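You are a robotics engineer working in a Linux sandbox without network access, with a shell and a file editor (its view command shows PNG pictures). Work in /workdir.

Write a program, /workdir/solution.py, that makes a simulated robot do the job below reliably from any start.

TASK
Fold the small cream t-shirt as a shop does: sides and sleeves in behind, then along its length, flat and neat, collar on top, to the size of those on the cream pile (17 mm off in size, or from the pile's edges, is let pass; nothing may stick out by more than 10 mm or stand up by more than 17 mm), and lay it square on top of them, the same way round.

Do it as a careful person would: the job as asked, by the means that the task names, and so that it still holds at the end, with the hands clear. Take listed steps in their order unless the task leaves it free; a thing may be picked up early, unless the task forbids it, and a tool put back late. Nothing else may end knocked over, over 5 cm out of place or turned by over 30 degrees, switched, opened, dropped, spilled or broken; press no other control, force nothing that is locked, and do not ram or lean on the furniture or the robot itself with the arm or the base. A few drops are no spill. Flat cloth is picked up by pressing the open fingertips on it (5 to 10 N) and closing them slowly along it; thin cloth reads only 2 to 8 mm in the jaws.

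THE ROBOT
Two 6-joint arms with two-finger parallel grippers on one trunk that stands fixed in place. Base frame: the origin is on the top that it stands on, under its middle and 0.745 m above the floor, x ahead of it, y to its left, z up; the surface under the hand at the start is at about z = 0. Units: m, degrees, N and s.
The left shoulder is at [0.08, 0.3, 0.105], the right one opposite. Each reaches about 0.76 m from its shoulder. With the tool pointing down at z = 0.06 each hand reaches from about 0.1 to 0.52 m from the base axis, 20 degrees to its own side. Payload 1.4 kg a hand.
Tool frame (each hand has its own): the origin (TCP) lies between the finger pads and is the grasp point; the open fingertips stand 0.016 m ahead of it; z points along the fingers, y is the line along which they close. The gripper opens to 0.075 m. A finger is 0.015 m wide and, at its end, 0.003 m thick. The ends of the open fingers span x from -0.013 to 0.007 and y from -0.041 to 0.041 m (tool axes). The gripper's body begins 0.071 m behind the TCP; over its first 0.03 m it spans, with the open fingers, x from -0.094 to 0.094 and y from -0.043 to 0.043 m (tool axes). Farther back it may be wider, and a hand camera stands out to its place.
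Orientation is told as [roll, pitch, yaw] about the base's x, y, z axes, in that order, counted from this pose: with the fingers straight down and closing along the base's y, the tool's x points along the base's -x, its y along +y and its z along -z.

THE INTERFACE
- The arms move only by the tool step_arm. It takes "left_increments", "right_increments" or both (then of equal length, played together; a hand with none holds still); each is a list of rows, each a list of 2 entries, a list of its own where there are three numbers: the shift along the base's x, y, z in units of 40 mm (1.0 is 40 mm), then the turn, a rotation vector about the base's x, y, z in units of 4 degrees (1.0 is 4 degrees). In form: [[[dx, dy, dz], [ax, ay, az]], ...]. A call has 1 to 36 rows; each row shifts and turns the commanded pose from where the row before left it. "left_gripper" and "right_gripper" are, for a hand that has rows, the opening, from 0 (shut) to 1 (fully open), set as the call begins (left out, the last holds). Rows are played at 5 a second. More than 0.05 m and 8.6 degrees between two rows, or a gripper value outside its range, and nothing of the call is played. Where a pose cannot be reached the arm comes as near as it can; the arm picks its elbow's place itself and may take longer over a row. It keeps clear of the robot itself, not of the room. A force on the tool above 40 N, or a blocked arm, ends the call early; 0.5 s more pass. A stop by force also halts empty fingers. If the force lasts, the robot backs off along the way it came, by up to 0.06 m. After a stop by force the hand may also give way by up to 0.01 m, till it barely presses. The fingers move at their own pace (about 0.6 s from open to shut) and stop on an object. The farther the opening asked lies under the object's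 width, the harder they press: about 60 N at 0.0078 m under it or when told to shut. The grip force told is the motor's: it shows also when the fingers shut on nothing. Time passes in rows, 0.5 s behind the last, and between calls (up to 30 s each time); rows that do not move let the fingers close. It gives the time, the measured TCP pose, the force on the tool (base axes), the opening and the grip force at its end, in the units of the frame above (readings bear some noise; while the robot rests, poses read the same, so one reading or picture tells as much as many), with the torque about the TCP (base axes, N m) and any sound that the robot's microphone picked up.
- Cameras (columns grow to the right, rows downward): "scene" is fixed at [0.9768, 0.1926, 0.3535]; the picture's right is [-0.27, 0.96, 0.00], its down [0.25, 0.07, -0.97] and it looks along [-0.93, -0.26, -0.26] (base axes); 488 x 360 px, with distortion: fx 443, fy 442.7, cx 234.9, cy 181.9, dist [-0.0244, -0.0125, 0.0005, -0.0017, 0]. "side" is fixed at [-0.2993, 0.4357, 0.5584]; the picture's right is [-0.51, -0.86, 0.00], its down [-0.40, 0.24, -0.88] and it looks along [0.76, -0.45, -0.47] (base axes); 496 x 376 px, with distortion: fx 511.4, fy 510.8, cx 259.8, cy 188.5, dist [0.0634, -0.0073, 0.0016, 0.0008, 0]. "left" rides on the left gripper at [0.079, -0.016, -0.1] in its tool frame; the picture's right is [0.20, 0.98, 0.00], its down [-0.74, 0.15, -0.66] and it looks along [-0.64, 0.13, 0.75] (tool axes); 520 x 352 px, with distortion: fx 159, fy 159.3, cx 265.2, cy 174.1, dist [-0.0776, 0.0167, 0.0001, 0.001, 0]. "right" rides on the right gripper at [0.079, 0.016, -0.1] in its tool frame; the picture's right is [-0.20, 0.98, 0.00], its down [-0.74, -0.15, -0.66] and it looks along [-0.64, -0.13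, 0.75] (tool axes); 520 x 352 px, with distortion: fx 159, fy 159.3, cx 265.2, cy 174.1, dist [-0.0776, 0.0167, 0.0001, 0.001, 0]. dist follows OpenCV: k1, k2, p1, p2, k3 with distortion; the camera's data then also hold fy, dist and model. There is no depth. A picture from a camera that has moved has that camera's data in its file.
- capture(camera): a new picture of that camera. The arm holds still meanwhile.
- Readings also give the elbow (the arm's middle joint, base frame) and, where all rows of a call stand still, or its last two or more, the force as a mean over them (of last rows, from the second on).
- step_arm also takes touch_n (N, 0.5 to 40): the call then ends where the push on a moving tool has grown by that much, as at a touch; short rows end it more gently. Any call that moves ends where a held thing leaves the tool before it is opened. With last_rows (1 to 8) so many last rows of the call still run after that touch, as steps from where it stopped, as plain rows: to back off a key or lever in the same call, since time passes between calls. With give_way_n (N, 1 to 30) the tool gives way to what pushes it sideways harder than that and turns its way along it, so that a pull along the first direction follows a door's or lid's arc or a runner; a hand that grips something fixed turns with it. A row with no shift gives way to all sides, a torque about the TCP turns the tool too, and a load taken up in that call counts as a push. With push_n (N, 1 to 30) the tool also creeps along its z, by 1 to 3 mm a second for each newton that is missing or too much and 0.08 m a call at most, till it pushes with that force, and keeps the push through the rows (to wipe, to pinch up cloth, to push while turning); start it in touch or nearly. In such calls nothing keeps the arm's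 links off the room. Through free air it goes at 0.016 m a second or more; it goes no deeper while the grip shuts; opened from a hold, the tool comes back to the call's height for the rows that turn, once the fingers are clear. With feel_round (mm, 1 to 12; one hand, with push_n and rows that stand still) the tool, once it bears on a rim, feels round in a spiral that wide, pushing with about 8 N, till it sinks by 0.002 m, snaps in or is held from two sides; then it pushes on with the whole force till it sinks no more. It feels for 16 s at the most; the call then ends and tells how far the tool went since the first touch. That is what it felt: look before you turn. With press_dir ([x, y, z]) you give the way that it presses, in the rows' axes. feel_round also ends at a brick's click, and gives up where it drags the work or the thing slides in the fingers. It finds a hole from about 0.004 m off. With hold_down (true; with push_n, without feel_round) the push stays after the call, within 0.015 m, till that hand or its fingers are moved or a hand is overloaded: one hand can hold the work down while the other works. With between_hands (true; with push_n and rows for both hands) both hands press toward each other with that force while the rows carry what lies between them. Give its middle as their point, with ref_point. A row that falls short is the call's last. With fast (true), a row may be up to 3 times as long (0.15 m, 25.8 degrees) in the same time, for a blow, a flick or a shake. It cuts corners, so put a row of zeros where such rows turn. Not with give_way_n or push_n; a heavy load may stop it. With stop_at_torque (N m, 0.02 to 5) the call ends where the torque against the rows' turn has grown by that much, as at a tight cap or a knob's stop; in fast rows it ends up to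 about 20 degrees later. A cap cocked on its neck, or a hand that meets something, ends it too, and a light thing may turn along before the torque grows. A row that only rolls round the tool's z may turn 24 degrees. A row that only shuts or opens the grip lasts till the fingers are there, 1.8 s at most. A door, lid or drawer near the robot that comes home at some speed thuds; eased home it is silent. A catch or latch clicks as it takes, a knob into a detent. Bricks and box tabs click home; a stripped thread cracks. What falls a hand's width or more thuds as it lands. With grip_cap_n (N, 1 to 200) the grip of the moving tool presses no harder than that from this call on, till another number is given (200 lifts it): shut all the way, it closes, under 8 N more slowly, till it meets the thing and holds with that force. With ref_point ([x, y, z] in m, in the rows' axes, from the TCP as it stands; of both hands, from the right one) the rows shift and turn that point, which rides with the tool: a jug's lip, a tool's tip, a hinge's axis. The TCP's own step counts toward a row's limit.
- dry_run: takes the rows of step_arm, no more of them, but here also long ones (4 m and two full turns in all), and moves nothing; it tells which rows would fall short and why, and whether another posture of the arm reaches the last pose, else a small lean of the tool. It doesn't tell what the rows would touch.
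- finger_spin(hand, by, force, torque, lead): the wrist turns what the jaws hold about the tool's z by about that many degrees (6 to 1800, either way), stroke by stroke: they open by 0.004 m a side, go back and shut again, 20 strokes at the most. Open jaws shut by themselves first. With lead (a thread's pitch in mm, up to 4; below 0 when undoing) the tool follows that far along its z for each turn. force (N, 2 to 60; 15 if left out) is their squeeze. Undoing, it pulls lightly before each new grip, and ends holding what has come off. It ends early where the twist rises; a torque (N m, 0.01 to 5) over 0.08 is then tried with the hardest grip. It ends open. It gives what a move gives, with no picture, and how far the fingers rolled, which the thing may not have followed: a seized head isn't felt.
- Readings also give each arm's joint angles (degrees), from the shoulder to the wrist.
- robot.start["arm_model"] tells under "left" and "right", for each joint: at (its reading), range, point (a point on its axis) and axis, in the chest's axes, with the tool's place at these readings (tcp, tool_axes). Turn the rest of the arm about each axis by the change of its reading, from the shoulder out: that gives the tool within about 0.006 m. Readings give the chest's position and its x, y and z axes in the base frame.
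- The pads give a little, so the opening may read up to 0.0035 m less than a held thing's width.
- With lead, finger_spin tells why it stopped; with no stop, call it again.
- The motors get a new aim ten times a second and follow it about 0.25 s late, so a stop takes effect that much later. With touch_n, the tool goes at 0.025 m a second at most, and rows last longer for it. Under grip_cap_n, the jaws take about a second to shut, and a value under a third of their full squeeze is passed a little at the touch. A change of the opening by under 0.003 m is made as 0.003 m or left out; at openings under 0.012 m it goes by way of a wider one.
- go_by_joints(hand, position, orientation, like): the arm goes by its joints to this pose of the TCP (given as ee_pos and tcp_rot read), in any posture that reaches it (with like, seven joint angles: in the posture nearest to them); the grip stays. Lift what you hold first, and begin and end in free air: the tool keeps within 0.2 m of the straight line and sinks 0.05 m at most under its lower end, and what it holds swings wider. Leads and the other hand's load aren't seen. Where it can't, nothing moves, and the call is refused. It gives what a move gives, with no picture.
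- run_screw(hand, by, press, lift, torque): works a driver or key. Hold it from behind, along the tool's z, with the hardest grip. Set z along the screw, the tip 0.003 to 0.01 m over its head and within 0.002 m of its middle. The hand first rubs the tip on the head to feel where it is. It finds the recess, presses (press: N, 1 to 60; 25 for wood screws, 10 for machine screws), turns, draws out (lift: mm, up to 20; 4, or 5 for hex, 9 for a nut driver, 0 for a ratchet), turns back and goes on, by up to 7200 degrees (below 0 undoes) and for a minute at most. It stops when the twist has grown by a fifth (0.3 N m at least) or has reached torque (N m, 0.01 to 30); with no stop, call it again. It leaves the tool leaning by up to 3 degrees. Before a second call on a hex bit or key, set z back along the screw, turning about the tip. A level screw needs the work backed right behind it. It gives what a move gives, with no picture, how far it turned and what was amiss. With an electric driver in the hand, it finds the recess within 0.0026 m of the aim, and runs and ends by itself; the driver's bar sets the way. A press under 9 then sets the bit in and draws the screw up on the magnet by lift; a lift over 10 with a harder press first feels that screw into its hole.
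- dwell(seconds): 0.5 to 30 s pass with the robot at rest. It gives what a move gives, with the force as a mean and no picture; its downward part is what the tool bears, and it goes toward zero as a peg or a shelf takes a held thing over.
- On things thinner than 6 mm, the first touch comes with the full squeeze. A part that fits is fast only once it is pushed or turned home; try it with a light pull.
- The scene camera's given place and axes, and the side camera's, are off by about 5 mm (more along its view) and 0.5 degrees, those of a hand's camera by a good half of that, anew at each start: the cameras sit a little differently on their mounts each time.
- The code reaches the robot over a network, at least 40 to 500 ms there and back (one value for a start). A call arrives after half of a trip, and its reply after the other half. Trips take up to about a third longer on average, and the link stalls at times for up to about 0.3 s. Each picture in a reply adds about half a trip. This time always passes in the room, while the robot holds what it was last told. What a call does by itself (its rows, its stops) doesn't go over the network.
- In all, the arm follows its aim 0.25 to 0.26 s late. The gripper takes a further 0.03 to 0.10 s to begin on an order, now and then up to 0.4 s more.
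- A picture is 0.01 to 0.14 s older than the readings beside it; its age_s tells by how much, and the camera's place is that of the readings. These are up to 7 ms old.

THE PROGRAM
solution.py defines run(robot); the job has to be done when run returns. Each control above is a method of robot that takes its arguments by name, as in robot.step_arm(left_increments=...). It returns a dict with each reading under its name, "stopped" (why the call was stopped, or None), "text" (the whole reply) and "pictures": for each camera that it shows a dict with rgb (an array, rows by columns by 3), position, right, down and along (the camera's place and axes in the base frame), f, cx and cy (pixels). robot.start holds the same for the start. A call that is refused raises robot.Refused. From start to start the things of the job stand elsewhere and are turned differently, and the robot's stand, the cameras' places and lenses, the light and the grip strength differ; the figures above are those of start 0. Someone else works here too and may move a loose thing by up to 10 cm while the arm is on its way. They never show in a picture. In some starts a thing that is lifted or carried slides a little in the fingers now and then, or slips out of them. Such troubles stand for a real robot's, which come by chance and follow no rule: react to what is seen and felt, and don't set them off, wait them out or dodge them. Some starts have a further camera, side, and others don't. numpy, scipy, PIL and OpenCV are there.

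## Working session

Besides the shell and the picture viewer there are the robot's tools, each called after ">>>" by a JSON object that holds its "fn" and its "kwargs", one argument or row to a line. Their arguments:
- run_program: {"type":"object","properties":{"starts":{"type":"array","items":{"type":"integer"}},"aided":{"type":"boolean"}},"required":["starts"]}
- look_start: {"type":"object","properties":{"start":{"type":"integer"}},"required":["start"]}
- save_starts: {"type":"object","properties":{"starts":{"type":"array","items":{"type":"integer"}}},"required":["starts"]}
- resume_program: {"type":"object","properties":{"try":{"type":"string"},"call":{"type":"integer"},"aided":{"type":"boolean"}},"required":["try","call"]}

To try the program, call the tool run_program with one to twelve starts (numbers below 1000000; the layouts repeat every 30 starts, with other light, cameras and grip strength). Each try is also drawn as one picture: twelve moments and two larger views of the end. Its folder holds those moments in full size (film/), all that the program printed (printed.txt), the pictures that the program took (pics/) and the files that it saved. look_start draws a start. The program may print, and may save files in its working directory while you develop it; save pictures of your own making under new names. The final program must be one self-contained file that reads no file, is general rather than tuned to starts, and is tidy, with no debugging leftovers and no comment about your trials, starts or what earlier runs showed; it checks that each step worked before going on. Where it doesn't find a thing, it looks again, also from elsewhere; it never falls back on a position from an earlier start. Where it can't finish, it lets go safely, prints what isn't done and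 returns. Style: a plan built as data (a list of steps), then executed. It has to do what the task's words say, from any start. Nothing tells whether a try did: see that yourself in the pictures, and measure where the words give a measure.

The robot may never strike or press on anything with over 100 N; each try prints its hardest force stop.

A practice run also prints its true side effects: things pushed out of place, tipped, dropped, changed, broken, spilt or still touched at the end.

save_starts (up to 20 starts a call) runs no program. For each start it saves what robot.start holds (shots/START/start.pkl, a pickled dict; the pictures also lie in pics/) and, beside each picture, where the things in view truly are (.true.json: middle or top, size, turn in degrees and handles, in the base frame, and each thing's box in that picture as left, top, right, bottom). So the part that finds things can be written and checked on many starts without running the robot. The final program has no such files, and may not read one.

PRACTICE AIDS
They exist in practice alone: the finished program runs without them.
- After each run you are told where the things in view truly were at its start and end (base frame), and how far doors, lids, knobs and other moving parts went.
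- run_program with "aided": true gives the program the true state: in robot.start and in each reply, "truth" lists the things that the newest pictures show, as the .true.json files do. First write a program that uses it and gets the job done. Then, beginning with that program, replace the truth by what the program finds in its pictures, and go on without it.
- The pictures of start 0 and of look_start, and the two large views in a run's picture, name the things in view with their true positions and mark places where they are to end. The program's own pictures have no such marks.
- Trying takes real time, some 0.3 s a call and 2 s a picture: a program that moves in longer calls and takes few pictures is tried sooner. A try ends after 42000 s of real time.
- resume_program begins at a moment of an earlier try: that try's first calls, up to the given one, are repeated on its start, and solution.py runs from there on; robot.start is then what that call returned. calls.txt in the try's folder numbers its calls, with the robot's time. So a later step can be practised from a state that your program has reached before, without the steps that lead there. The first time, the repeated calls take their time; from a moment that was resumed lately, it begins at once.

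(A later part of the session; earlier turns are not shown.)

```bash
cd /workdir; mkdir -p v; cat > mont.py <<'E'
import cv2,numpy as np,pickle
for k in range(3):
    ims=[]
    for s in range(k*10,k*10+10):
        st=pickle.load(open(f'shots/{s}/start.pkl','rb'))
        im=cv2.resize(st['pictures']['scene']['rgb'][:,:,::-1],(400,300)).copy()
        cv2.putText(im,str(s),(5,20),0,0.7,(0,255,255),2)
        ims.append(im)
    ims+= [np.zeros_like(ims[0])]*2
    cv2.imwrite(f'v/scene{k}.jpg',np.vstack([np.hstack(ims[i:i+4]) for i in (0,4,8)]))
E
python3 mont.py
```

```text
(no output)
```

View /workdir/v/scene0.jpg

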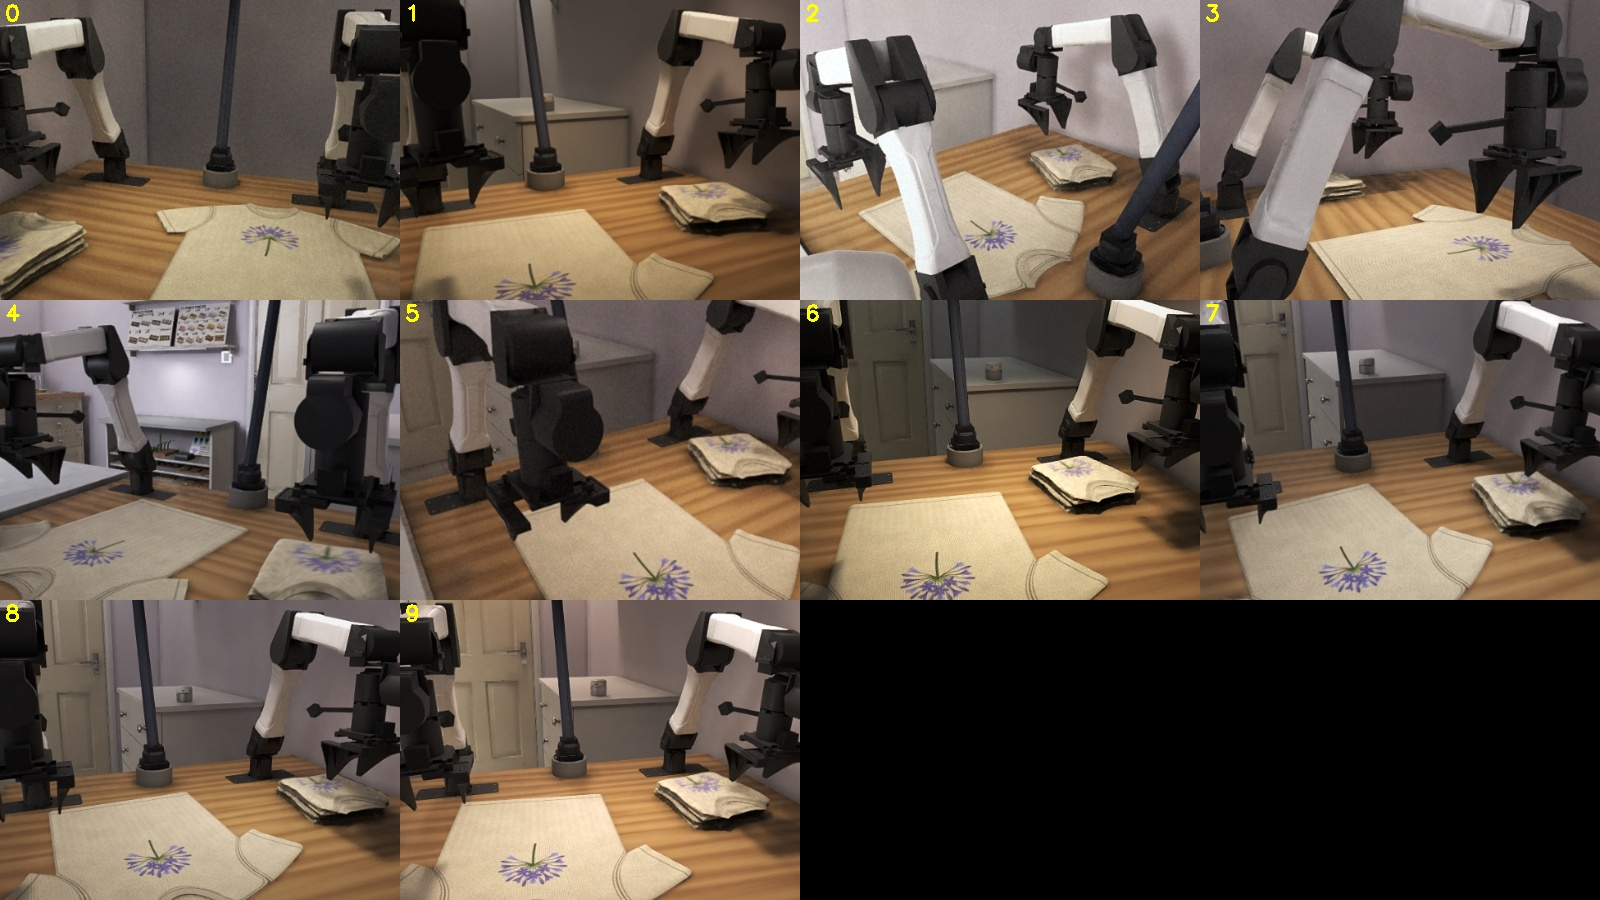

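```bash
cd /workdir; cat > m2.py <<'E'
import cv2,numpy as np,pickle
def ld(s): return pickle.load(open(f'shots/{s}/start.pkl','rb'))
ims=[]
for s,c in [(1,'left'),(6,'left'),(8,'left'),(13,'left'),(17,'left'),(2,'right'),(12,'right'),(1,'right'),(7,'right')]:
    im=ld(s)['pictures'][c]['rgb'][:,:,::-1].copy()
    im=cv2.resize(im,(520,352))
    cv2.putText(im,f'{s} {c}',(5,20),0,0.7,(0,255,255),2)
    ims.append(im)
cv2.imwrite('v/a.jpg',np.vstack([np.hstack(ims[i:i+3]) for i in (0,3,6)]))
im=ld(6)['pictures']['scene']['rgb'][:,:,::-1]
a=cv2.resize(im[175:285,270:430],None,fx=5,fy=5,interpolation=cv2.INTER_CUBIC)
im=ld(2)['pictures']['scene']['rgb'][:,:,::-1]
b=cv2.resize(im[150:260,250:410],None,fx=5,fy=5,interpolation=cv2.INTER_CUBIC)
cv2.imwrite('v/b.jpg',np.hstack([a,b]))
E
python3 m2.py; python3 -c "import mujoco; print(mujoco.__version__)"
```

```text
3.10.0
```

View /workdir/v/a.jpg

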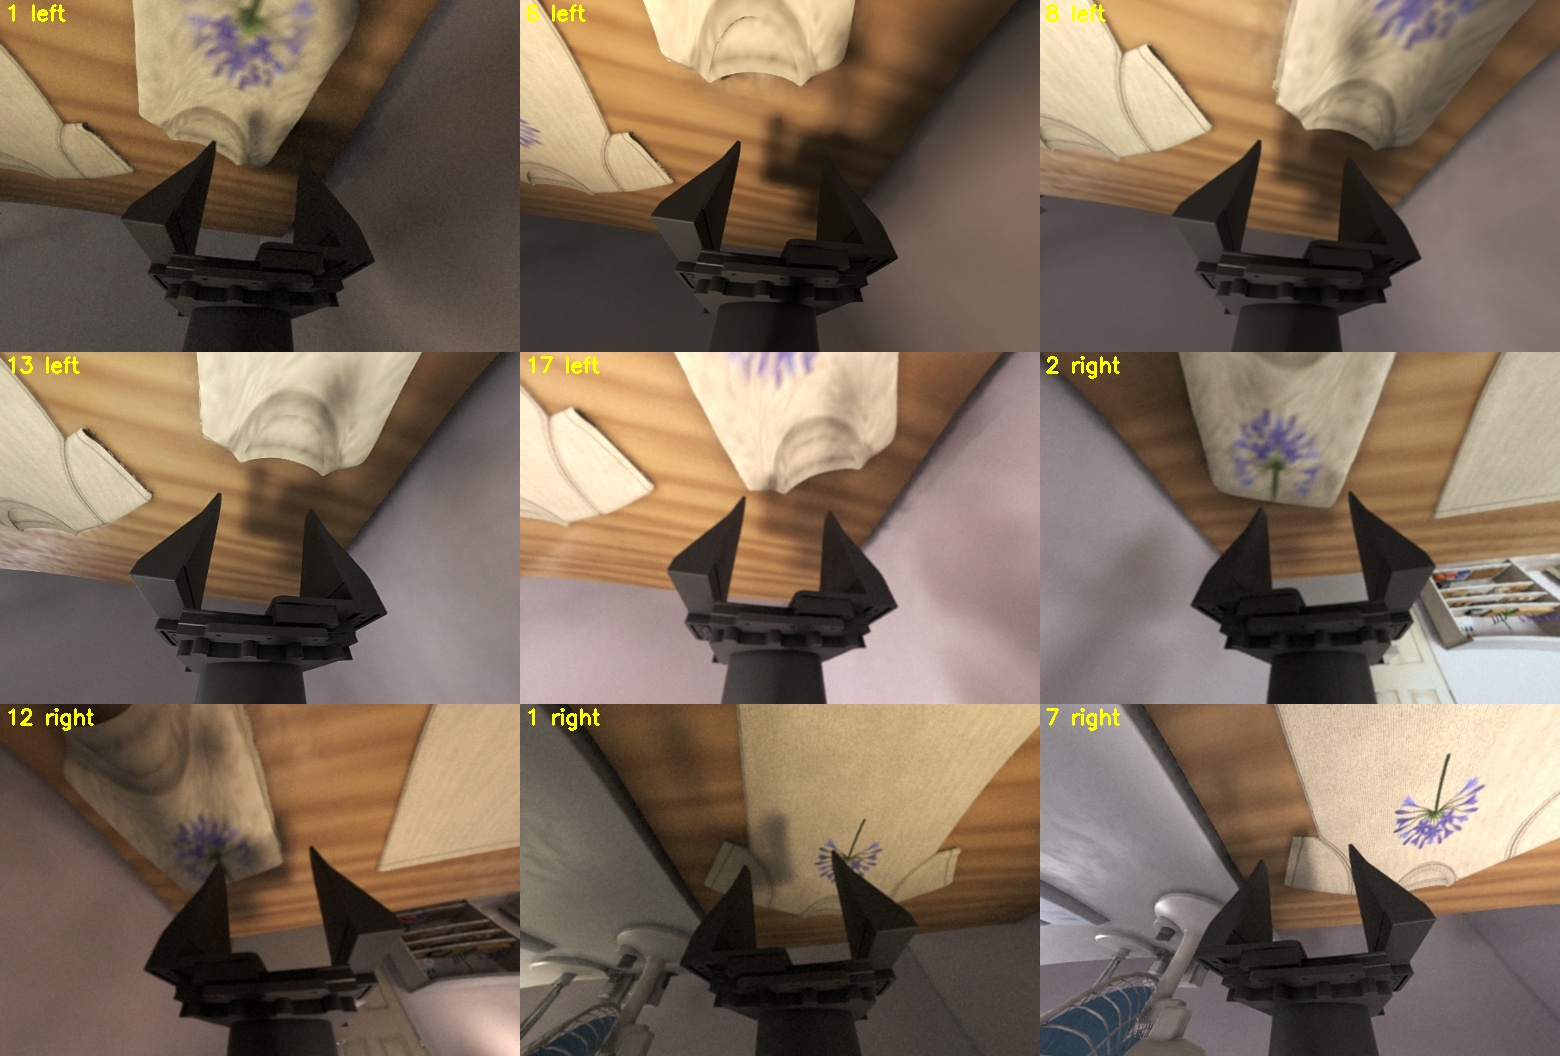

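View /workdir/v/b.jpg

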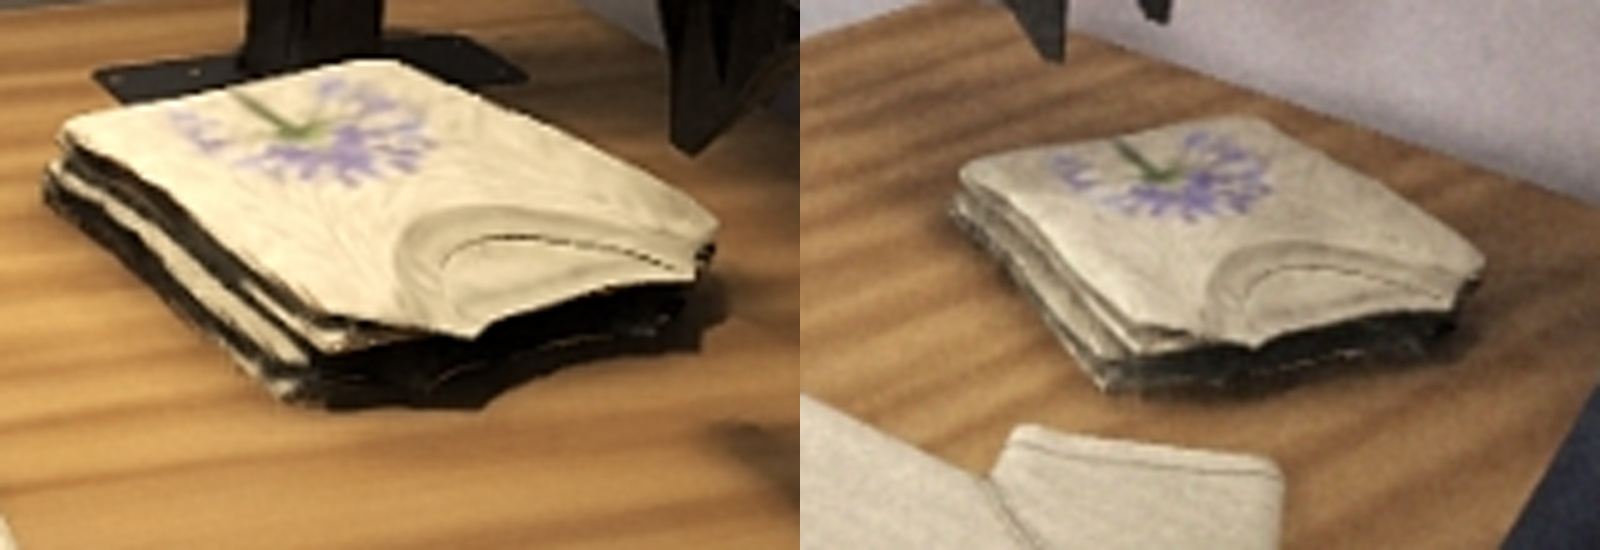

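```bash
cd /workdir; cat > lib0.py <<'E'
import numpy as np, cv2, pickle, time
from scipy.spatial.transform import Rotation as Rot
DOWN=np.diag([-1.,1.,-1.])
def rpy(r,p,y): return Rot.from_euler('xyz',[r,p,y],degrees=True).as_matrix()@DOWN
def to_rpy(R): return Rot.from_matrix(R@DOWN).as_euler('xyz',degrees=True)
def rodr(a,t):
    K=np.array([[0,-a[2],a[1]],[a[2],0,-a[0]],[-a[1],a[0],0]])
    return np.eye(3)+np.sin(t)*K+(1-np.cos(t))*K@K
class Kin:
    def __init__(s,start,side):
        m=start['arm_model'][side]; i=[0,1,3,4,5,6]
        s.at=np.radians(np.array(m['at'])[i]); s.rng=np.radians(np.array(m['range'])[i])
        c=np.array(start['chest position'])
        s.pt=np.array(m['point'])[i]+c; s.ax=np.array(m['axis'])[i]; s.ax/=np.linalg.norm(s.ax,axis=1)[:,None]
        s.tcp=np.array(m['tcp'])+c; s.R=Rot.from_matrix(np.array(m['tool_axes']).T).as_matrix()
    def fk(s,q,full=False):
        R=np.eye(3);t=np.zeros(3);P=[];A=[]
        for k in range(6):
            P.append(R@s.pt[k]+t);A.append(R@s.ax[k])
            r=rodr(s.ax[k],q[k]-s.at[k]); t=t+R@(s.pt[k]-r@s.pt[k]); R=R@r
        p=R@s.tcp+t
        if full: return p,R@s.R,np.array(P),np.array(A)
        return p,R@s.R
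    def ik(s,p,R,q0=None,n=60):
        q=s.at.copy() if q0 is None else q0.copy()
        for _ in range(n):
            pp,RR,P,A=s.fk(q,True)
            e=np.r_[p-pp,0.2*Rot.from_matrix(R@RR.T).as_rotvec()]
            if np.linalg.norm(e)<1e-4: break
            J=np.r_[np.cross(A,pp-P).T,0.2*A.T]
            d=J.T@np.linalg.solve(J@J.T+1e-4*np.eye(6),e)
            d*=min(1,0.3/np.abs(d).max())
            q=np.clip(q+d,s.rng[:,0],s.rng[:,1])
        return q,np.linalg.norm(e)
def project(c,P):
    d=np.asarray(P,float)-c['position']
    x=d@c['right'];y=d@c['down'];z=d@c['along']
    ok=z>0.01; z=np.where(ok,z,1); x=x/z;y=y/z
    k1,k2,p1,p2,k3=c['dist']; r2=x*x+y*y
    ok&=r2<(6 if c['f']<250 else 1.2)
    g=1+k1*r2+k2*r2**2+k3*r2**3
    u=c['f']*(x*g+2*p1*x*y+p2*(r2+2*x*x))+c['cx']; v=c['fy']*(y*g+p1*(r2+2*y*y)+2*p2*x*y)+c['cy']
    return np.stack([np.where(ok,u,-1e4),np.where(ok,v,-1e4)],-1)
def topview(c,z=0.0,res=0.002,x0=-0.05,x1=0.85,y0=-0.65,y1=0.65):
    X,Y=np.meshgrid(np.arange(x1,x0,-res),np.arange(y1,y0,-res),indexing='ij')
    uv=project(c,np.stack([X,Y,np.full_like(X,z)],-1)).astype(np.float32)
    return cv2.remap(np.ascontiguousarray(c['rgb']),uv[...,0],uv[...,1],cv2.INTER_LINEAR)
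E
cat > reach.py <<'E'
from lib0 import *
st=pickle.load(open('shots/1/start.pkl','rb'))
k=Kin(st,'right')
print(np.round(k.pt,3),np.round(k.ax,2))
# radial reach with fingertips on the table, by pitch and yaw
for z in (0,0.1,0.2,0.3,0.45):
  for yaw in (0,45,90):
    out=[]
    for pitch in (20,0,-15,-30,-45,-60,-90):
        ok=[]
        for r in np.arange(0.04,0.8,0.01):
            R=rpy(0,pitch,0)@rodr(np.array([0,0,-1.]),np.radians(yaw))
            p=np.array([0.06+r,-0.3,z+0.004])-0.016*R[:,2]
            q,e=k.ik(p,R)
            if e<1e-3 and q[2]<np.radians(170): ok.append(r)
        out.append('%d:%.2f-%.2f'%(pitch,min(ok),max(ok)) if ok else '%d:none'%pitch)
    print(z,yaw,out)
E
python3 reach.py
python3 - <<'E'
import sys; sys.path.insert(0,'/workdir')
from lib0 import *
ims=[]
for s in (0,1):
    st=pickle.load(open(f'/workdir/shots/{s}/start.pkl','rb'))
    ims.append(np.hstack([topview(st['pictures'][c],res=0.003) for c in ('scene','side','left','right')]))
cv2.imwrite('/workdir/v/a.jpg',np.vstack(ims)[:,:,::-1])
E
```

```text
[[ 0.06  -0.3    0.064]
 [ 0.08  -0.3    0.105]
 [ 0.193 -0.298  0.344]
 [ 0.444 -0.296  0.365]
 [ 0.483 -0.295  0.29 ]
 [ 0.443 -0.295  0.255]] [[ 0.    0.    1.  ]
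 [-0.01  1.    0.  ]
 [-0.01  1.    0.  ]
 [-0.01  1.    0.  ]
 [-1.   -0.01  0.01]
 [-0.01  0.01 -1.  ]]
0 0 ['20:0.04-0.35', '0:0.04-0.46', '-15:0.04-0.53', '-30:0.06-0.60', '-45:0.14-0.67', '-60:0.31-0.73', '-90:0.54-0.79']
0 45 ['20:0.04-0.35', '0:0.04-0.47', '-15:0.04-0.54', '-30:0.06-0.62', '-45:0.04-0.68', '-60:0.10-0.74', '-90:0.55-0.78']
0 90 ['20:0.04-0.37', '0:0.04-0.50', '-15:0.04-0.58', '-30:0.04-0.65', '-45:0.04-0.71', '-60:0.04-0.75', '-90:0.04-0.78']
0.1 0 ['20:0.10-0.18', '0:0.06-0.39', '-15:0.05-0.49', '-30:0.05-0.56', '-45:0.06-0.64', '-60:0.16-0.71', '-90:0.38-0.79']
0.1 45 ['20:0.15-0.15', '0:0.07-0.40', '-15:0.06-0.50', '-30:0.09-0.58', '-45:0.12-0.65', '-60:0.15-0.71', '-90:0.38-0.79']
0.1 90 ['20:none', '0:0.09-0.43', '-15:0.09-0.53', '-30:0.11-0.61', '-45:0.14-0.68', '-60:0.16-0.74', '-90:0.10-0.79']
0.2 0 ['20:none', '0:none', '-15:0.17-0.37', '-30:0.10-0.49', '-45:0.07-0.58', '-60:0.04-0.66', '-90:0.23-0.77']
0.2 45 ['20:none', '0:none', '-15:0.18-0.38', '-30:0.12-0.51', '-45:0.13-0.59', '-60:0.16-0.67', '-90:0.23-0.77']
0.2 90 ['20:none', '0:none', '-15:0.19-0.43', '-30:0.14-0.55', '-45:0.15-0.63', '-60:0.17-0.70', '-90:0.31-0.78']
0.3 0 ['20:none', '0:none', '-15:none', '-30:none', '-45:0.14-0.48', '-60:0.07-0.58', '-90:0.11-0.73']
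0.3 45 ['20:none', '0:none', '-15:none', '-30:none', '-45:0.16-0.50', '-60:0.16-0.60', '-90:0.19-0.73']
0.3 90 ['20:none', '0:none', '-15:none', '-30:0.27-0.40', '-45:0.18-0.55', '-60:0.18-0.64', '-90:0.19-0.75']
0.45 0 ['20:none', '0:none', '-15:none', '-30:none', '-45:none', '-60:none', '-90:0.04-0.61']
0.45 45 ['20:none', '0:none', '-15:none', '-30:none', '-45:none', '-60:none', '-90:0.19-0.62']
0.45 90 ['20:none', '0:none', '-15:none', '-30:none', '-45:none', '-60:0.24-0.43', '-90:0.19-0.65']
```

View /workdir/v/a.jpg

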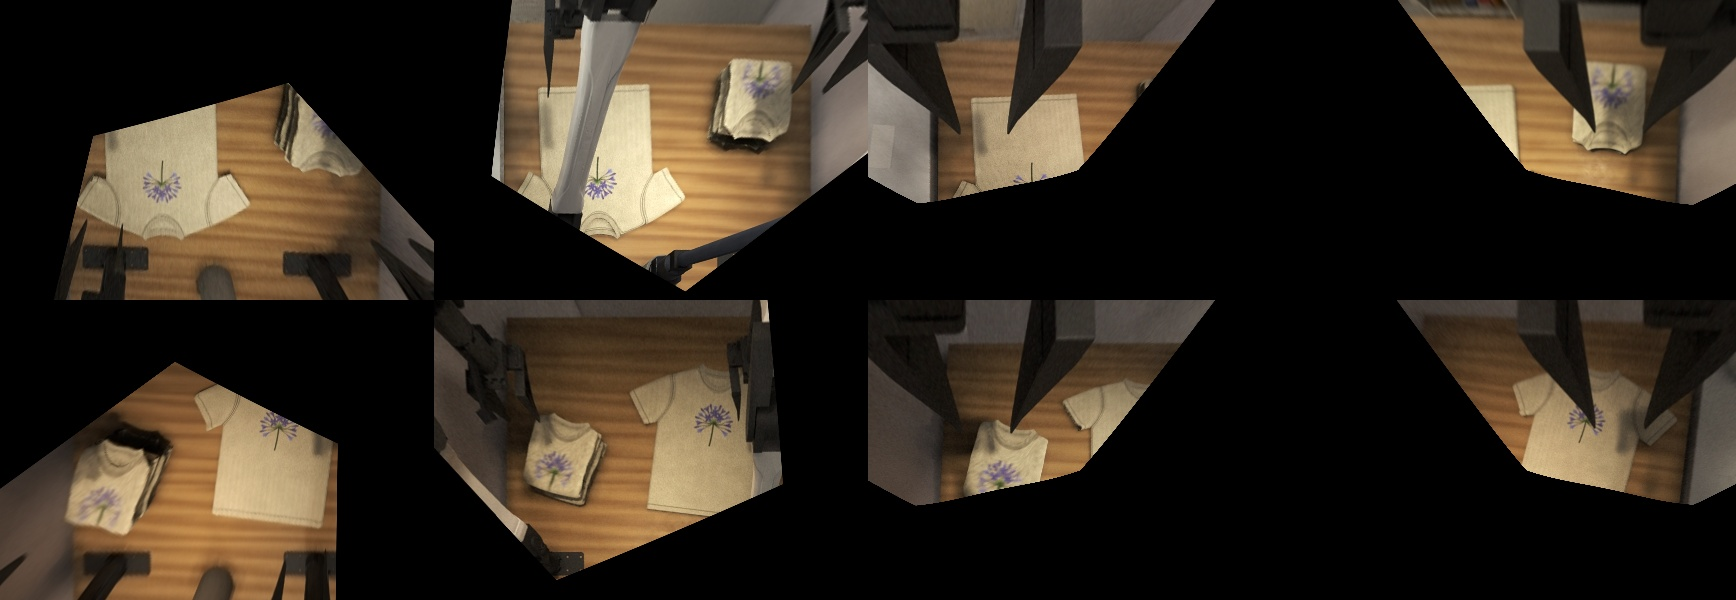

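```bash
cd /workdir; cat > lib1.py <<'E'
class Bot:
    def __init__(s,robot):
        s.r=robot; s.last=robot.start; s.n=0
        s.cmd={h:s.pose(h) for h in ('left','right')}
    def pose(s,h): return np.array(s.last[h+'_ee_pos']),rpy(*s.last[h+'_tcp_rot'])
    def log(s,tag,hs):
        r=s.last
        for h in hs:
            print('%-10s t=%.1f %s cmd'%(tag,r['t'],h[0]),np.round(s.cmd[h][0],4),np.round(to_rpy(s.cmd[h][1]),1),'at',r[h+'_ee_pos'],r[h+'_tcp_rot'],'F',r[h+'_contact_force'],'gap',r[h+'_finger_gap'],r[h+'_grasp_force'],r['stopped'] or '', 'wall %.0f'%(time.time()%10000))
    def play(s,paths,grip={},tag='',**kw):
        n=max(len(v) for v in paths.values())
        for i0 in range(0,n,36):
            a=dict(kw)
            for h,v in paths.items():
                rows=[]
                for i in range(i0,min(n,i0+36)):
                    p,R=v[min(i,len(v)-1)]; p0,R0=s.cmd[h]
                    rows.append([((p-p0)/0.04).tolist(),(Rot.from_matrix(R@R0.T).as_rotvec(degrees=True)/4).tolist()])
                    s.cmd[h]=(np.array(p),R)
                a[h+'_increments']=rows
                if h in grip: a[h+'_gripper']=grip[h]
            s.last=s.r.step_arm(**a); s.log(tag,paths)
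            if s.last['stopped']: print(s.last['text']); break
        return s.last
    def go(s,tg,step=0.03,ang=6,hold=0,n=None,**kw):
        tg={h:(np.array(p,float),s.cmd[h][1] if R is None else R) for h,(p,R) in tg.items()}
        if n is None:
            n=1
            for h,(p,R) in tg.items():
                n=max(n,int(np.ceil(np.linalg.norm(p-s.cmd[h][0])/step)),int(np.ceil(np.degrees(Rot.from_matrix(R@s.cmd[h][1].T).magnitude())/ang)))
        paths={}
        for h,(p,R) in tg.items():
            p0,R0=s.cmd[h]; w=Rot.from_matrix(R@R0.T).as_rotvec()
            paths[h]=[(p0+(p-p0)*k/n,Rot.from_rotvec(w*k/n).as_matrix()@R0) for k in range(1,n+1)]+[(p,R)]*hold
        return s.play(paths,**kw)
    def still(s,hs,n,**kw): return s.play({h:[s.cmd[h]]*n for h in hs},**kw)
    def cap(s,*cams):
        out={}
        for c in cams:
            r=s.r.capture(camera=c); out[c]=r['pictures'][c]
        return out
E
cat > e1.py <<'E'
def run(robot):
    b=Bot(robot)
    r=b.go({'left':([0.35,0.25,0.3],rpy(0,-45,0)),'right':([0.36,-0.2,0.1],rpy(0,0,0))},hold=2,tag='up')
    print(r['text']); print(r.keys(), list(r['pictures']))
    b.still(['left','right'],2,tag='still')
    b.go({'right':([0.36,-0.24,0.04],None)},hold=2,tag='near')
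    r=b.go({'right':([0.36,-0.24,0.0],None)},step=0.005,touch_n=4,tag='touch')
    print(r['text'])
    b.cmd['right']=b.pose('right')
    r=b.still(['right'],6,push_n=7,tag='push'); print(r['text'])
    b.cap('right','scene')
    r=b.still(['right'],10,push_n=7,grip={'right':0},tag='close'); print(r['text'])
    b.cap('right','scene')
    b.cmd['right']=b.pose('right')
    b.go({'right':([0.36,-0.24,0.06],None)},step=0.01,hold=2,tag='lift')
    b.cap('right','scene')
    b.go({'right':([0.36,-0.24,0.2],rpy(0,-30,0))},step=0.02,hold=2,tag='lift')
    b.cap('right','scene','side','left')
    b.go({'right':([0.36,-0.24,0.3],rpy(0,-50,0))},step=0.02,hold=2,tag='lift')
    b.cap('right','scene','side','left')
E
cat lib0.py lib1.py e1.py > solution.py
```

```text
(no output)
```

>>> {"fn": "run_program", "kwargs": {
  "starts": [1]
}}

```text
start 1: the program ran to its end; ended at 34 s after 23 calls; force stops 0; side effects: print tee is still touched; picture: runs/004_start1/film.png
truly, at the start (base frame, m): small cream t-shirt middle [0.431, -0.182, 0.002], its own corners (two of the hem, then the upper outer ends) [[0.222, 0.012, 0.002], [0.181, -0.318, 0.002], [0.513, -0.446, 0.003], [0.576, 0.054, 0.003]], the middle of its top edge [0.632, -0.207, 0.002], 100% lying open; folded cream t-shirt middle [0.364, 0.249, 0.031], turned -106.0 degrees; folded cream t-shirt middle [0.36, 0.242, 0.01], turned -109.0 degrees; paper offcut middle [0.28, -0.63, 0.015], its own corners [[0.223, -0.595, 0.015], [0.218, -0.655, 0.015], [0.337, -0.665, 0.015], [0.342, -0.605, 0.015]], 100% lying open
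truly, at the end (base frame, m): small cream t-shirt middle [0.381, -0.229, 0.124], its own corners (two of the hem, then the upper outer ends) [[0.34, -0.213, 0.002], [0.333, -0.276, 0.089], [0.387, -0.235, 0.068], [0.463, -0.103, 0.001]], the middle of its top edge [0.413, -0.307, 0.048], 19% lying open; folded cream t-shirt middle [0.364, 0.249, 0.031], turned -106.0 degrees; folded cream t-shirt middle [0.36, 0.242, 0.01], turned -109.0 degrees
r along as the tool got
push       t=10.5 r cmd [ 0.3606 -0.2365  0.0194] [ 0.5 -0.4  0. ] at [0.3607, -0.2364, 0.0192] [0.5, -0.5, 0.0] F [1.4, 0.7, 4.7] gap 0.0749 0.0  wall 945
t: 10.5
left_ee_pos: [0.3482, 0.2514, 0.2947]
left_tcp_rot: [0.5, -43.5, -0.6]
left_contact_force: [0.5, -0.6, 0.1]
left_mean force: [-0.01, 0.0, 0.33]
left_wrist_torque: [0.01, -0.04, 0.01]
left_finger_gap: 0.075
left_grasp_force: 0.0
left_joint angles: [13.5, -15.0, 0.0, 85.0, 67.4, 99.3, 9.4]
left_elbow: [0.0129, 0.3111, 0.36]
right_ee_pos: [0.3607, -0.2364, 0.0192]
right_tcp_rot: [0.5, -0.5, 0.0]
right_contact_force: [1.4, 0.7, 4.7]
right_mean force: [0.61, 0.82, 4.83]
right_wrist_torque: [-0.21, -0.01, 0.03]
right_finger_gap: 0.0749
right_grasp_force: 0.0
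right_joint angles: [10.2, 20.7, 0.0, 104.5, 54.3, 89.6, 10.3]
right_elbow: [0.1719, -0.2801, 0.3519]
right joints allow a turn about the tool's z of: [110.0, -130.0]
chest position: [0.0002, 0.0001, 0.1051]
chest axes: [[1.0, 0.0, 0.0001], [0.0, 1.0, 0.0], [-0.0001, 0.0, 1.0]]
close      t=19.4 r cmd [ 0.3606 -0.2365  0.0194] [ 0.5 -0.4  0. ] at [0.3624, -0.2361, 0.0175] [0.4, -1.1, 0.1] F [0.7, -0.9, 8.2] gap 0.0034 20.6  wall 1014
t: 19.4
left_ee_pos: [0.3482, 0.2514, 0.2947]
left_tcp_rot: [0.5, -43.5, -0.6]
left_contact_force: [0.4, 0.2, 0.4]
left_mean force: [0.03, 0.12, -0.03]
left_wrist_torque: [0.0, 0.02, -0.02]
left_finger_gap: 0.075
left_grasp_force: 0.0
left_joint angles: [13.5, -15.0, 0.0, 85.0, 67.4, 99.3, 9.4]
left_elbow: [0.0129, 0.3111, 0.36]
right_ee_pos: [0.3624, -0.2361, 0.0175]
right_tcp_rot: [0.4, -1.1, 0.1]
right_contact_force: [0.7, -0.9, 8.2]
right_mean force: [0.97, -0.56, 7.91]
right_wrist_torque: [-0.02, 0.07, 0.01]
right_finger_gap: 0.0034
right_grasp_force: 20.6
right_joint angles: [10.4, 20.8, 0.0, 104.8, 53.4, 89.8, 10.3]
right_elbow: [0.1719, -0.2801, 0.3519]
right joints allow a turn about the tool's z of: [110.0, -130.0]
chest position: [0.0002, 0.0001, 0.1051]
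chest axes: [[1.0, 0.0, 0.0001], [0.0, 1.0, -0.0001], [-0.0001, 0.0001, 1.0]]
lift       t=22.8 r cmd [ 0.36 -0.24  0.06] [ 0.4 -1.1  0.1] at [0.3557, -0.2386, 0.0375] [0.0, 0.8, -0.1] F [0.8, 0.0, -0.7] gap 0.0034 20.4  wall 1039
lift       t=26.8 r cmd [ 0.36 -0.24  0.2 ] [  0. -30.   0.] at [0.3591, -0.2409, 0.1775] [0.2, -27.7, 0.1] F [-0.2, 0.0, -2.4] gap 0.0034 21.2  wall 1062
lift       t=31.4 r cmd [ 0.36 -0.24  0.3 ] [  0. -50.   0.] at [0.354, -0.2407, 0.2748] [0.1, -46.3, 0.1] F [0.5, 0.2, -1.6] gap 0.0034 20.7  wall 1093
```

```bash
cd /workdir; ls runs/004_start1 runs/004_start1/*/; cat runs/004_start1/calls.txt | cut -c1-200; head -75 runs/004_start1/printed.txt | cut -c1-260
```

```text
runs/004_start1:
calls.txt
film
film.png
pics
printed.txt
solution.py

runs/004_start1/film/:
00_0s.png
01_6s.png
02_11s.png
03_11s.png
04_12s.png
05_19s.png
06_20s.png
07_24s.png
08_28s.png
09_28s.png
10_32s.png
11_34s.png

runs/004_start1/pics/:
000_left.json
000_left.png
000_right.json
000_right.png
000_scene.json
000_scene.png
000_side.json
000_side.png
007_right.json
007_right.png
009_scene.json
009_scene.png
012_right.json
012_right.png
013_scene.json
013_scene.png
015_right.json
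015_right.png
016_scene.json
016_scene.png
018_right.json
018_right.png
019_scene.json
019_scene.png
020_side.json
020_side.png
021_left.json
021_left.png
023_right.json
023_right.png
024_scene.json
024_scene.png
025_side.json
025_side.png
026_left.json
026_left.png
1 2.7 s step_arm
2 4.0 s step_arm
3 5.9 s step_arm
4 8.5 s step_arm
5 10.5 s step_arm
6 10.9 s capture
7 11.5 s capture
8 19.4 s step_arm
9 19.8 s capture
10 20.3 s capture
11 22.8 s step_arm
12 23.2 s capture
13 23.7 s capture
14 26.8 s step_arm
15 27.2 s capture
16 27.7 s capture
17 28.3 s capture
18 28.9 s capture
19 31.4 s step_arm
20 31.8 s capture
21 32.3 s capture
22 32.9 s capture
23 33.5 s capture
up         t=2.7 l cmd [0.35 0.25 0.3 ] [  0. -45.   0.] at [0.347, 0.2512, 0.2941] [0.6, -43.1, -0.7] F [-1.0, 0.8, -0.9] gap 0.075 0.0  wall 915
up         t=2.7 r cmd [ 0.36 -0.2   0.1 ] [0. 0. 0.] at [0.3607, -0.2014, 0.096] [0.1, 1.5, 0.2] F [2.3, -0.4, 0.4] gap 0.075 0.0  wall 915
t: 2.7
left_ee_pos: [0.347, 0.2512, 0.2941]
left_tcp_rot: [0.6, -43.1, -0.7]
left_contact_force: [-1.0, 0.8, -0.9]
left_mean force: [-0.32, 0.7, 0.15]
left_wrist_torque: [0.01, -0.02, -0.02]
left_finger_gap: 0.075
left_grasp_force: 0.0
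left_joint angles: [13.5, -15.0, 0.0, 85.0, 67.7, 99.3, 9.4]
left_elbow: [0.0129, 0.3111, 0.36]
right_ee_pos: [0.3607, -0.2014, 0.096]
right_tcp_rot: [0.1, 1.5, 0.2]
right_contact_force: [2.3, -0.4, 0.4]
right_mean force: [2.37, 0.43, 0.53]
right_wrist_torque: [0.0, 0.03, 0.04]
right_finger_gap: 0.075
right_grasp_force: 0.0
right_joint angles: [15.7, 20.6, 0.0, 87.0, 73.8, 89.4, 15.5]
right_elbow: [0.169, -0.269, 0.352]
left joints allow a turn about the tool's z of: [130.0, -110.0]
right joints allow a turn about the tool's z of: [100.0, -140.0]
chest position: [0.0002, 0.0001, 0.1051]
chest axes: [[1.0, 0.0, 0.0], [0.0, 1.0, 0.0], [0.0, 0.0, 1.0]]
dict_keys(['stopped', 'text', 't', 'left_ee_pos', 'left_tcp_rot', 'left_contact_force', 'left_mean force', 'left_wrist_torque', 'left_finger_gap', 'left_grasp_force', 'left_joint angles', 'left_elbow', 'right_ee_pos', 'right_tcp_rot', 'right_contact_force', 'r
still      t=4.0 l cmd [0.35 0.25 0.3 ] [  0. -45.   0.] at [0.3482, 0.2511, 0.2948] [0.5, -43.5, -0.6] F [0.0, -0.1, 0.7] gap 0.075 0.0  wall 916
still      t=4.0 r cmd [ 0.36 -0.2   0.1 ] [0. 0. 0.] at [0.3608, -0.2013, 0.0961] [0.2, 1.5, 0.2] F [1.8, -0.2, 1.2] gap 0.075 0.0  wall 916
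near       t=5.9 r cmd [ 0.36 -0.24  0.04] [0. 0. 0.] at [0.3589, -0.2374, 0.0388] [0.3, 0.9, -0.1] F [2.0, 0.5, 1.1] gap 0.075 0.1  wall 917
touch      t=8.5 r cmd [ 0.36 -0.24  0.  ] [0. 0. 0.] at [0.3606, -0.2365, 0.0194] [0.5, -0.4, 0.0] F [-0.1, 0.7, 5.2] gap 0.0749 0.1 stopped in row 8 (right hand): the force on the tool changed by as much as was asked; the commanded pose now lies on the row's
t: 8.5
left_ee_pos: [0.3482, 0.2514, 0.2947]
left_tcp_rot: [0.5, -43.5, -0.6]
left_contact_force: [-0.4, 0.4, 0.3]
left_wrist_torque: [0.03, 0.0, 0.0]
left_finger_gap: 0.075
left_grasp_force: 0.1
left_joint angles: [13.5, -15.0, 0.0, 85.0, 67.4, 99.3, 9.4]
left_elbow: [0.0129, 0.3111, 0.36]
right_ee_pos: [0.3606, -0.2365, 0.0194]
right_tcp_rot: [0.5, -0.4, 0.0]
right_contact_force: [-0.1, 0.7, 5.2]
right_wrist_torque: [-0.19, -0.03, 0.04]
right_finger_gap: 0.0749
right_grasp_force: 0.1
right_joint angles: [10.2, 20.7, 0.0, 104.4, 54.3, 89.6, 10.3]
right_elbow: [0.171, -0.2799, 0.3522]
right joints allow a turn about the tool's z of: [110.0, -130.0]
chest position: [0.0002, 0.0001, 0.1051]
chest axes: [[1.0, 0.0, 0.0001], [0.0, 1.0, 0.0], [-0.0001, 0.0, 1.0]]
stopped in row 8 (right hand): the force on the tool changed by as much as was asked; the commanded pose now lies on the row's line, as far along as the tool got
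t: 8.5
left_ee_pos: [0.3482, 0.2514, 0.2947]
left_tcp_rot: [0.5, -43.5, -0.6]
left_contact_force: [-0.4, 0.4, 0.3]
left_wrist_torque: [0.03, 0.0, 0.0]
left_finger_gap: 0.075
left_grasp_force: 0.1
left_joint angles: [13.5, -15.0, 0.0, 85.0, 67.4, 99.3, 9.4]
left_elbow: [0.0129, 0.3111, 0.36]
right_ee_pos: [0.3606, -0.2365, 0.0194]
right_tcp_rot: [0.5, -0.4, 0.0]
right_contact_force: [-0.1, 0.7, 5.2]
right_wrist_torque: [-0.19, -0.03, 0.04]
right_finger_gap: 0.0749
right_grasp_force: 0.1
right_joint angles: [10.2, 20.7, 0.0, 104.4, 54.3, 89.6, 10.3]
right_elbow: [0.171, -0.2799, 0.3522]
right joints allow a turn about the tool's z of: [110.0, -130.0]
chest position: [0.0002, 0.0001, 0.1051]
chest axes: [[1.0, 0.0, 0.0001], [0.0, 1.0, 0.0], [-0.0001, 0.0, 1.0]]
stopped in row 8 (right hand): the force on the tool changed by as much as was asked; the commanded pose now lies on the row's line, as far along as the tool got
push       t=10.5 r cmd [ 0.3606 -0.2365  0.0194] [ 0.5 -0.4  0. ] at [0.3607, -0.2364, 0.0192] [0.5, -0.5, 0.0] F [1.4, 0.7, 4.7] gap 0.0749 0.0  wall 945
t: 10.5
left_ee_pos: [0.3482, 0.2514, 0.2947]
```

View /workdir/runs/004_start1/film.png

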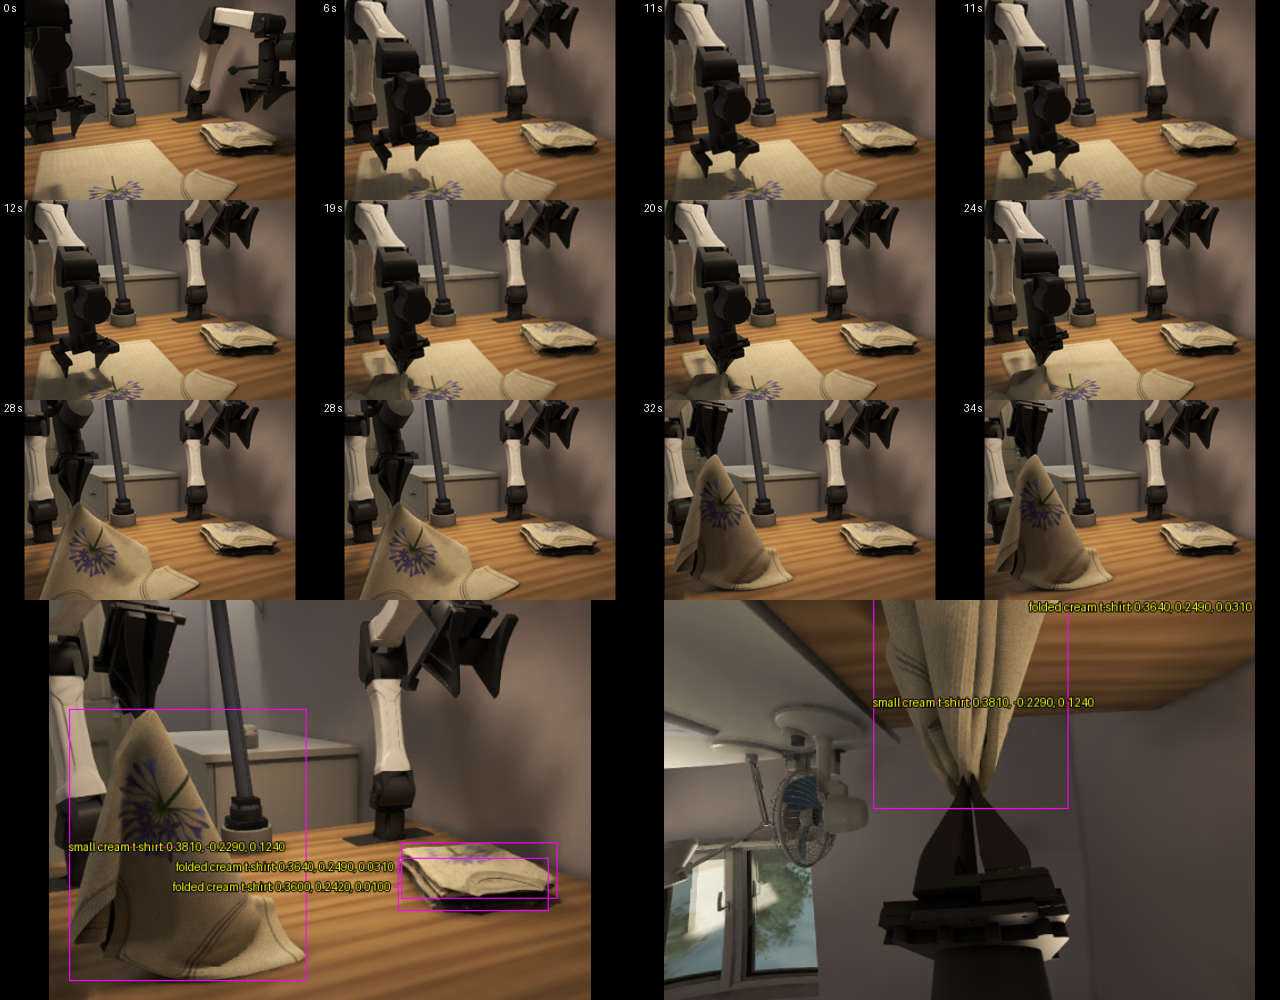

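```bash
cd /workdir; cat > sheet.py <<'E'
import sys,glob,cv2,numpy as np,os
# usage: sheet.py out cols width files...
out,cols,w=sys.argv[1],int(sys.argv[2]),int(sys.argv[3]); ims=[]
for f in sys.argv[4:]:
    im=cv2.imread(f); h=int(w*0.72)
    s=min(w/im.shape[1],h/im.shape[0]); im=cv2.resize(im,None,fx=s,fy=s,interpolation=cv2.INTER_CUBIC if s>1 else cv2.INTER_AREA)
    m=np.percentile(im,99); im=np.clip((im/max(m,1))**0.8*250,0,255).astype(np.uint8)
    c=np.zeros((h,w,3),np.uint8); c[:im.shape[0],:im.shape[1]]=im[:h,:w]
    cv2.putText(c,f.split('/')[-3][-8:]+' '+os.path.basename(f)[:-4] if f.count('/')>1 else f,(4,16),0,0.5,(0,255,255),1); ims.append(c)
while len(ims)%cols: ims.append(np.zeros_like(ims[0]))
cv2.imwrite(out,np.vstack([np.hstack(ims[i:i+cols]) for i in range(0,len(ims),cols)]),[1,88])
E
cd runs/004_start1/pics; python3 ../../../sheet.py /workdir/v/a.jpg 3 520 007_right.png 012_right.png 015_right.png 018_right.png 020_side.png 021_left.png 016_scene.png 025_side.png 026_left.png
```

```text
(no output)
```

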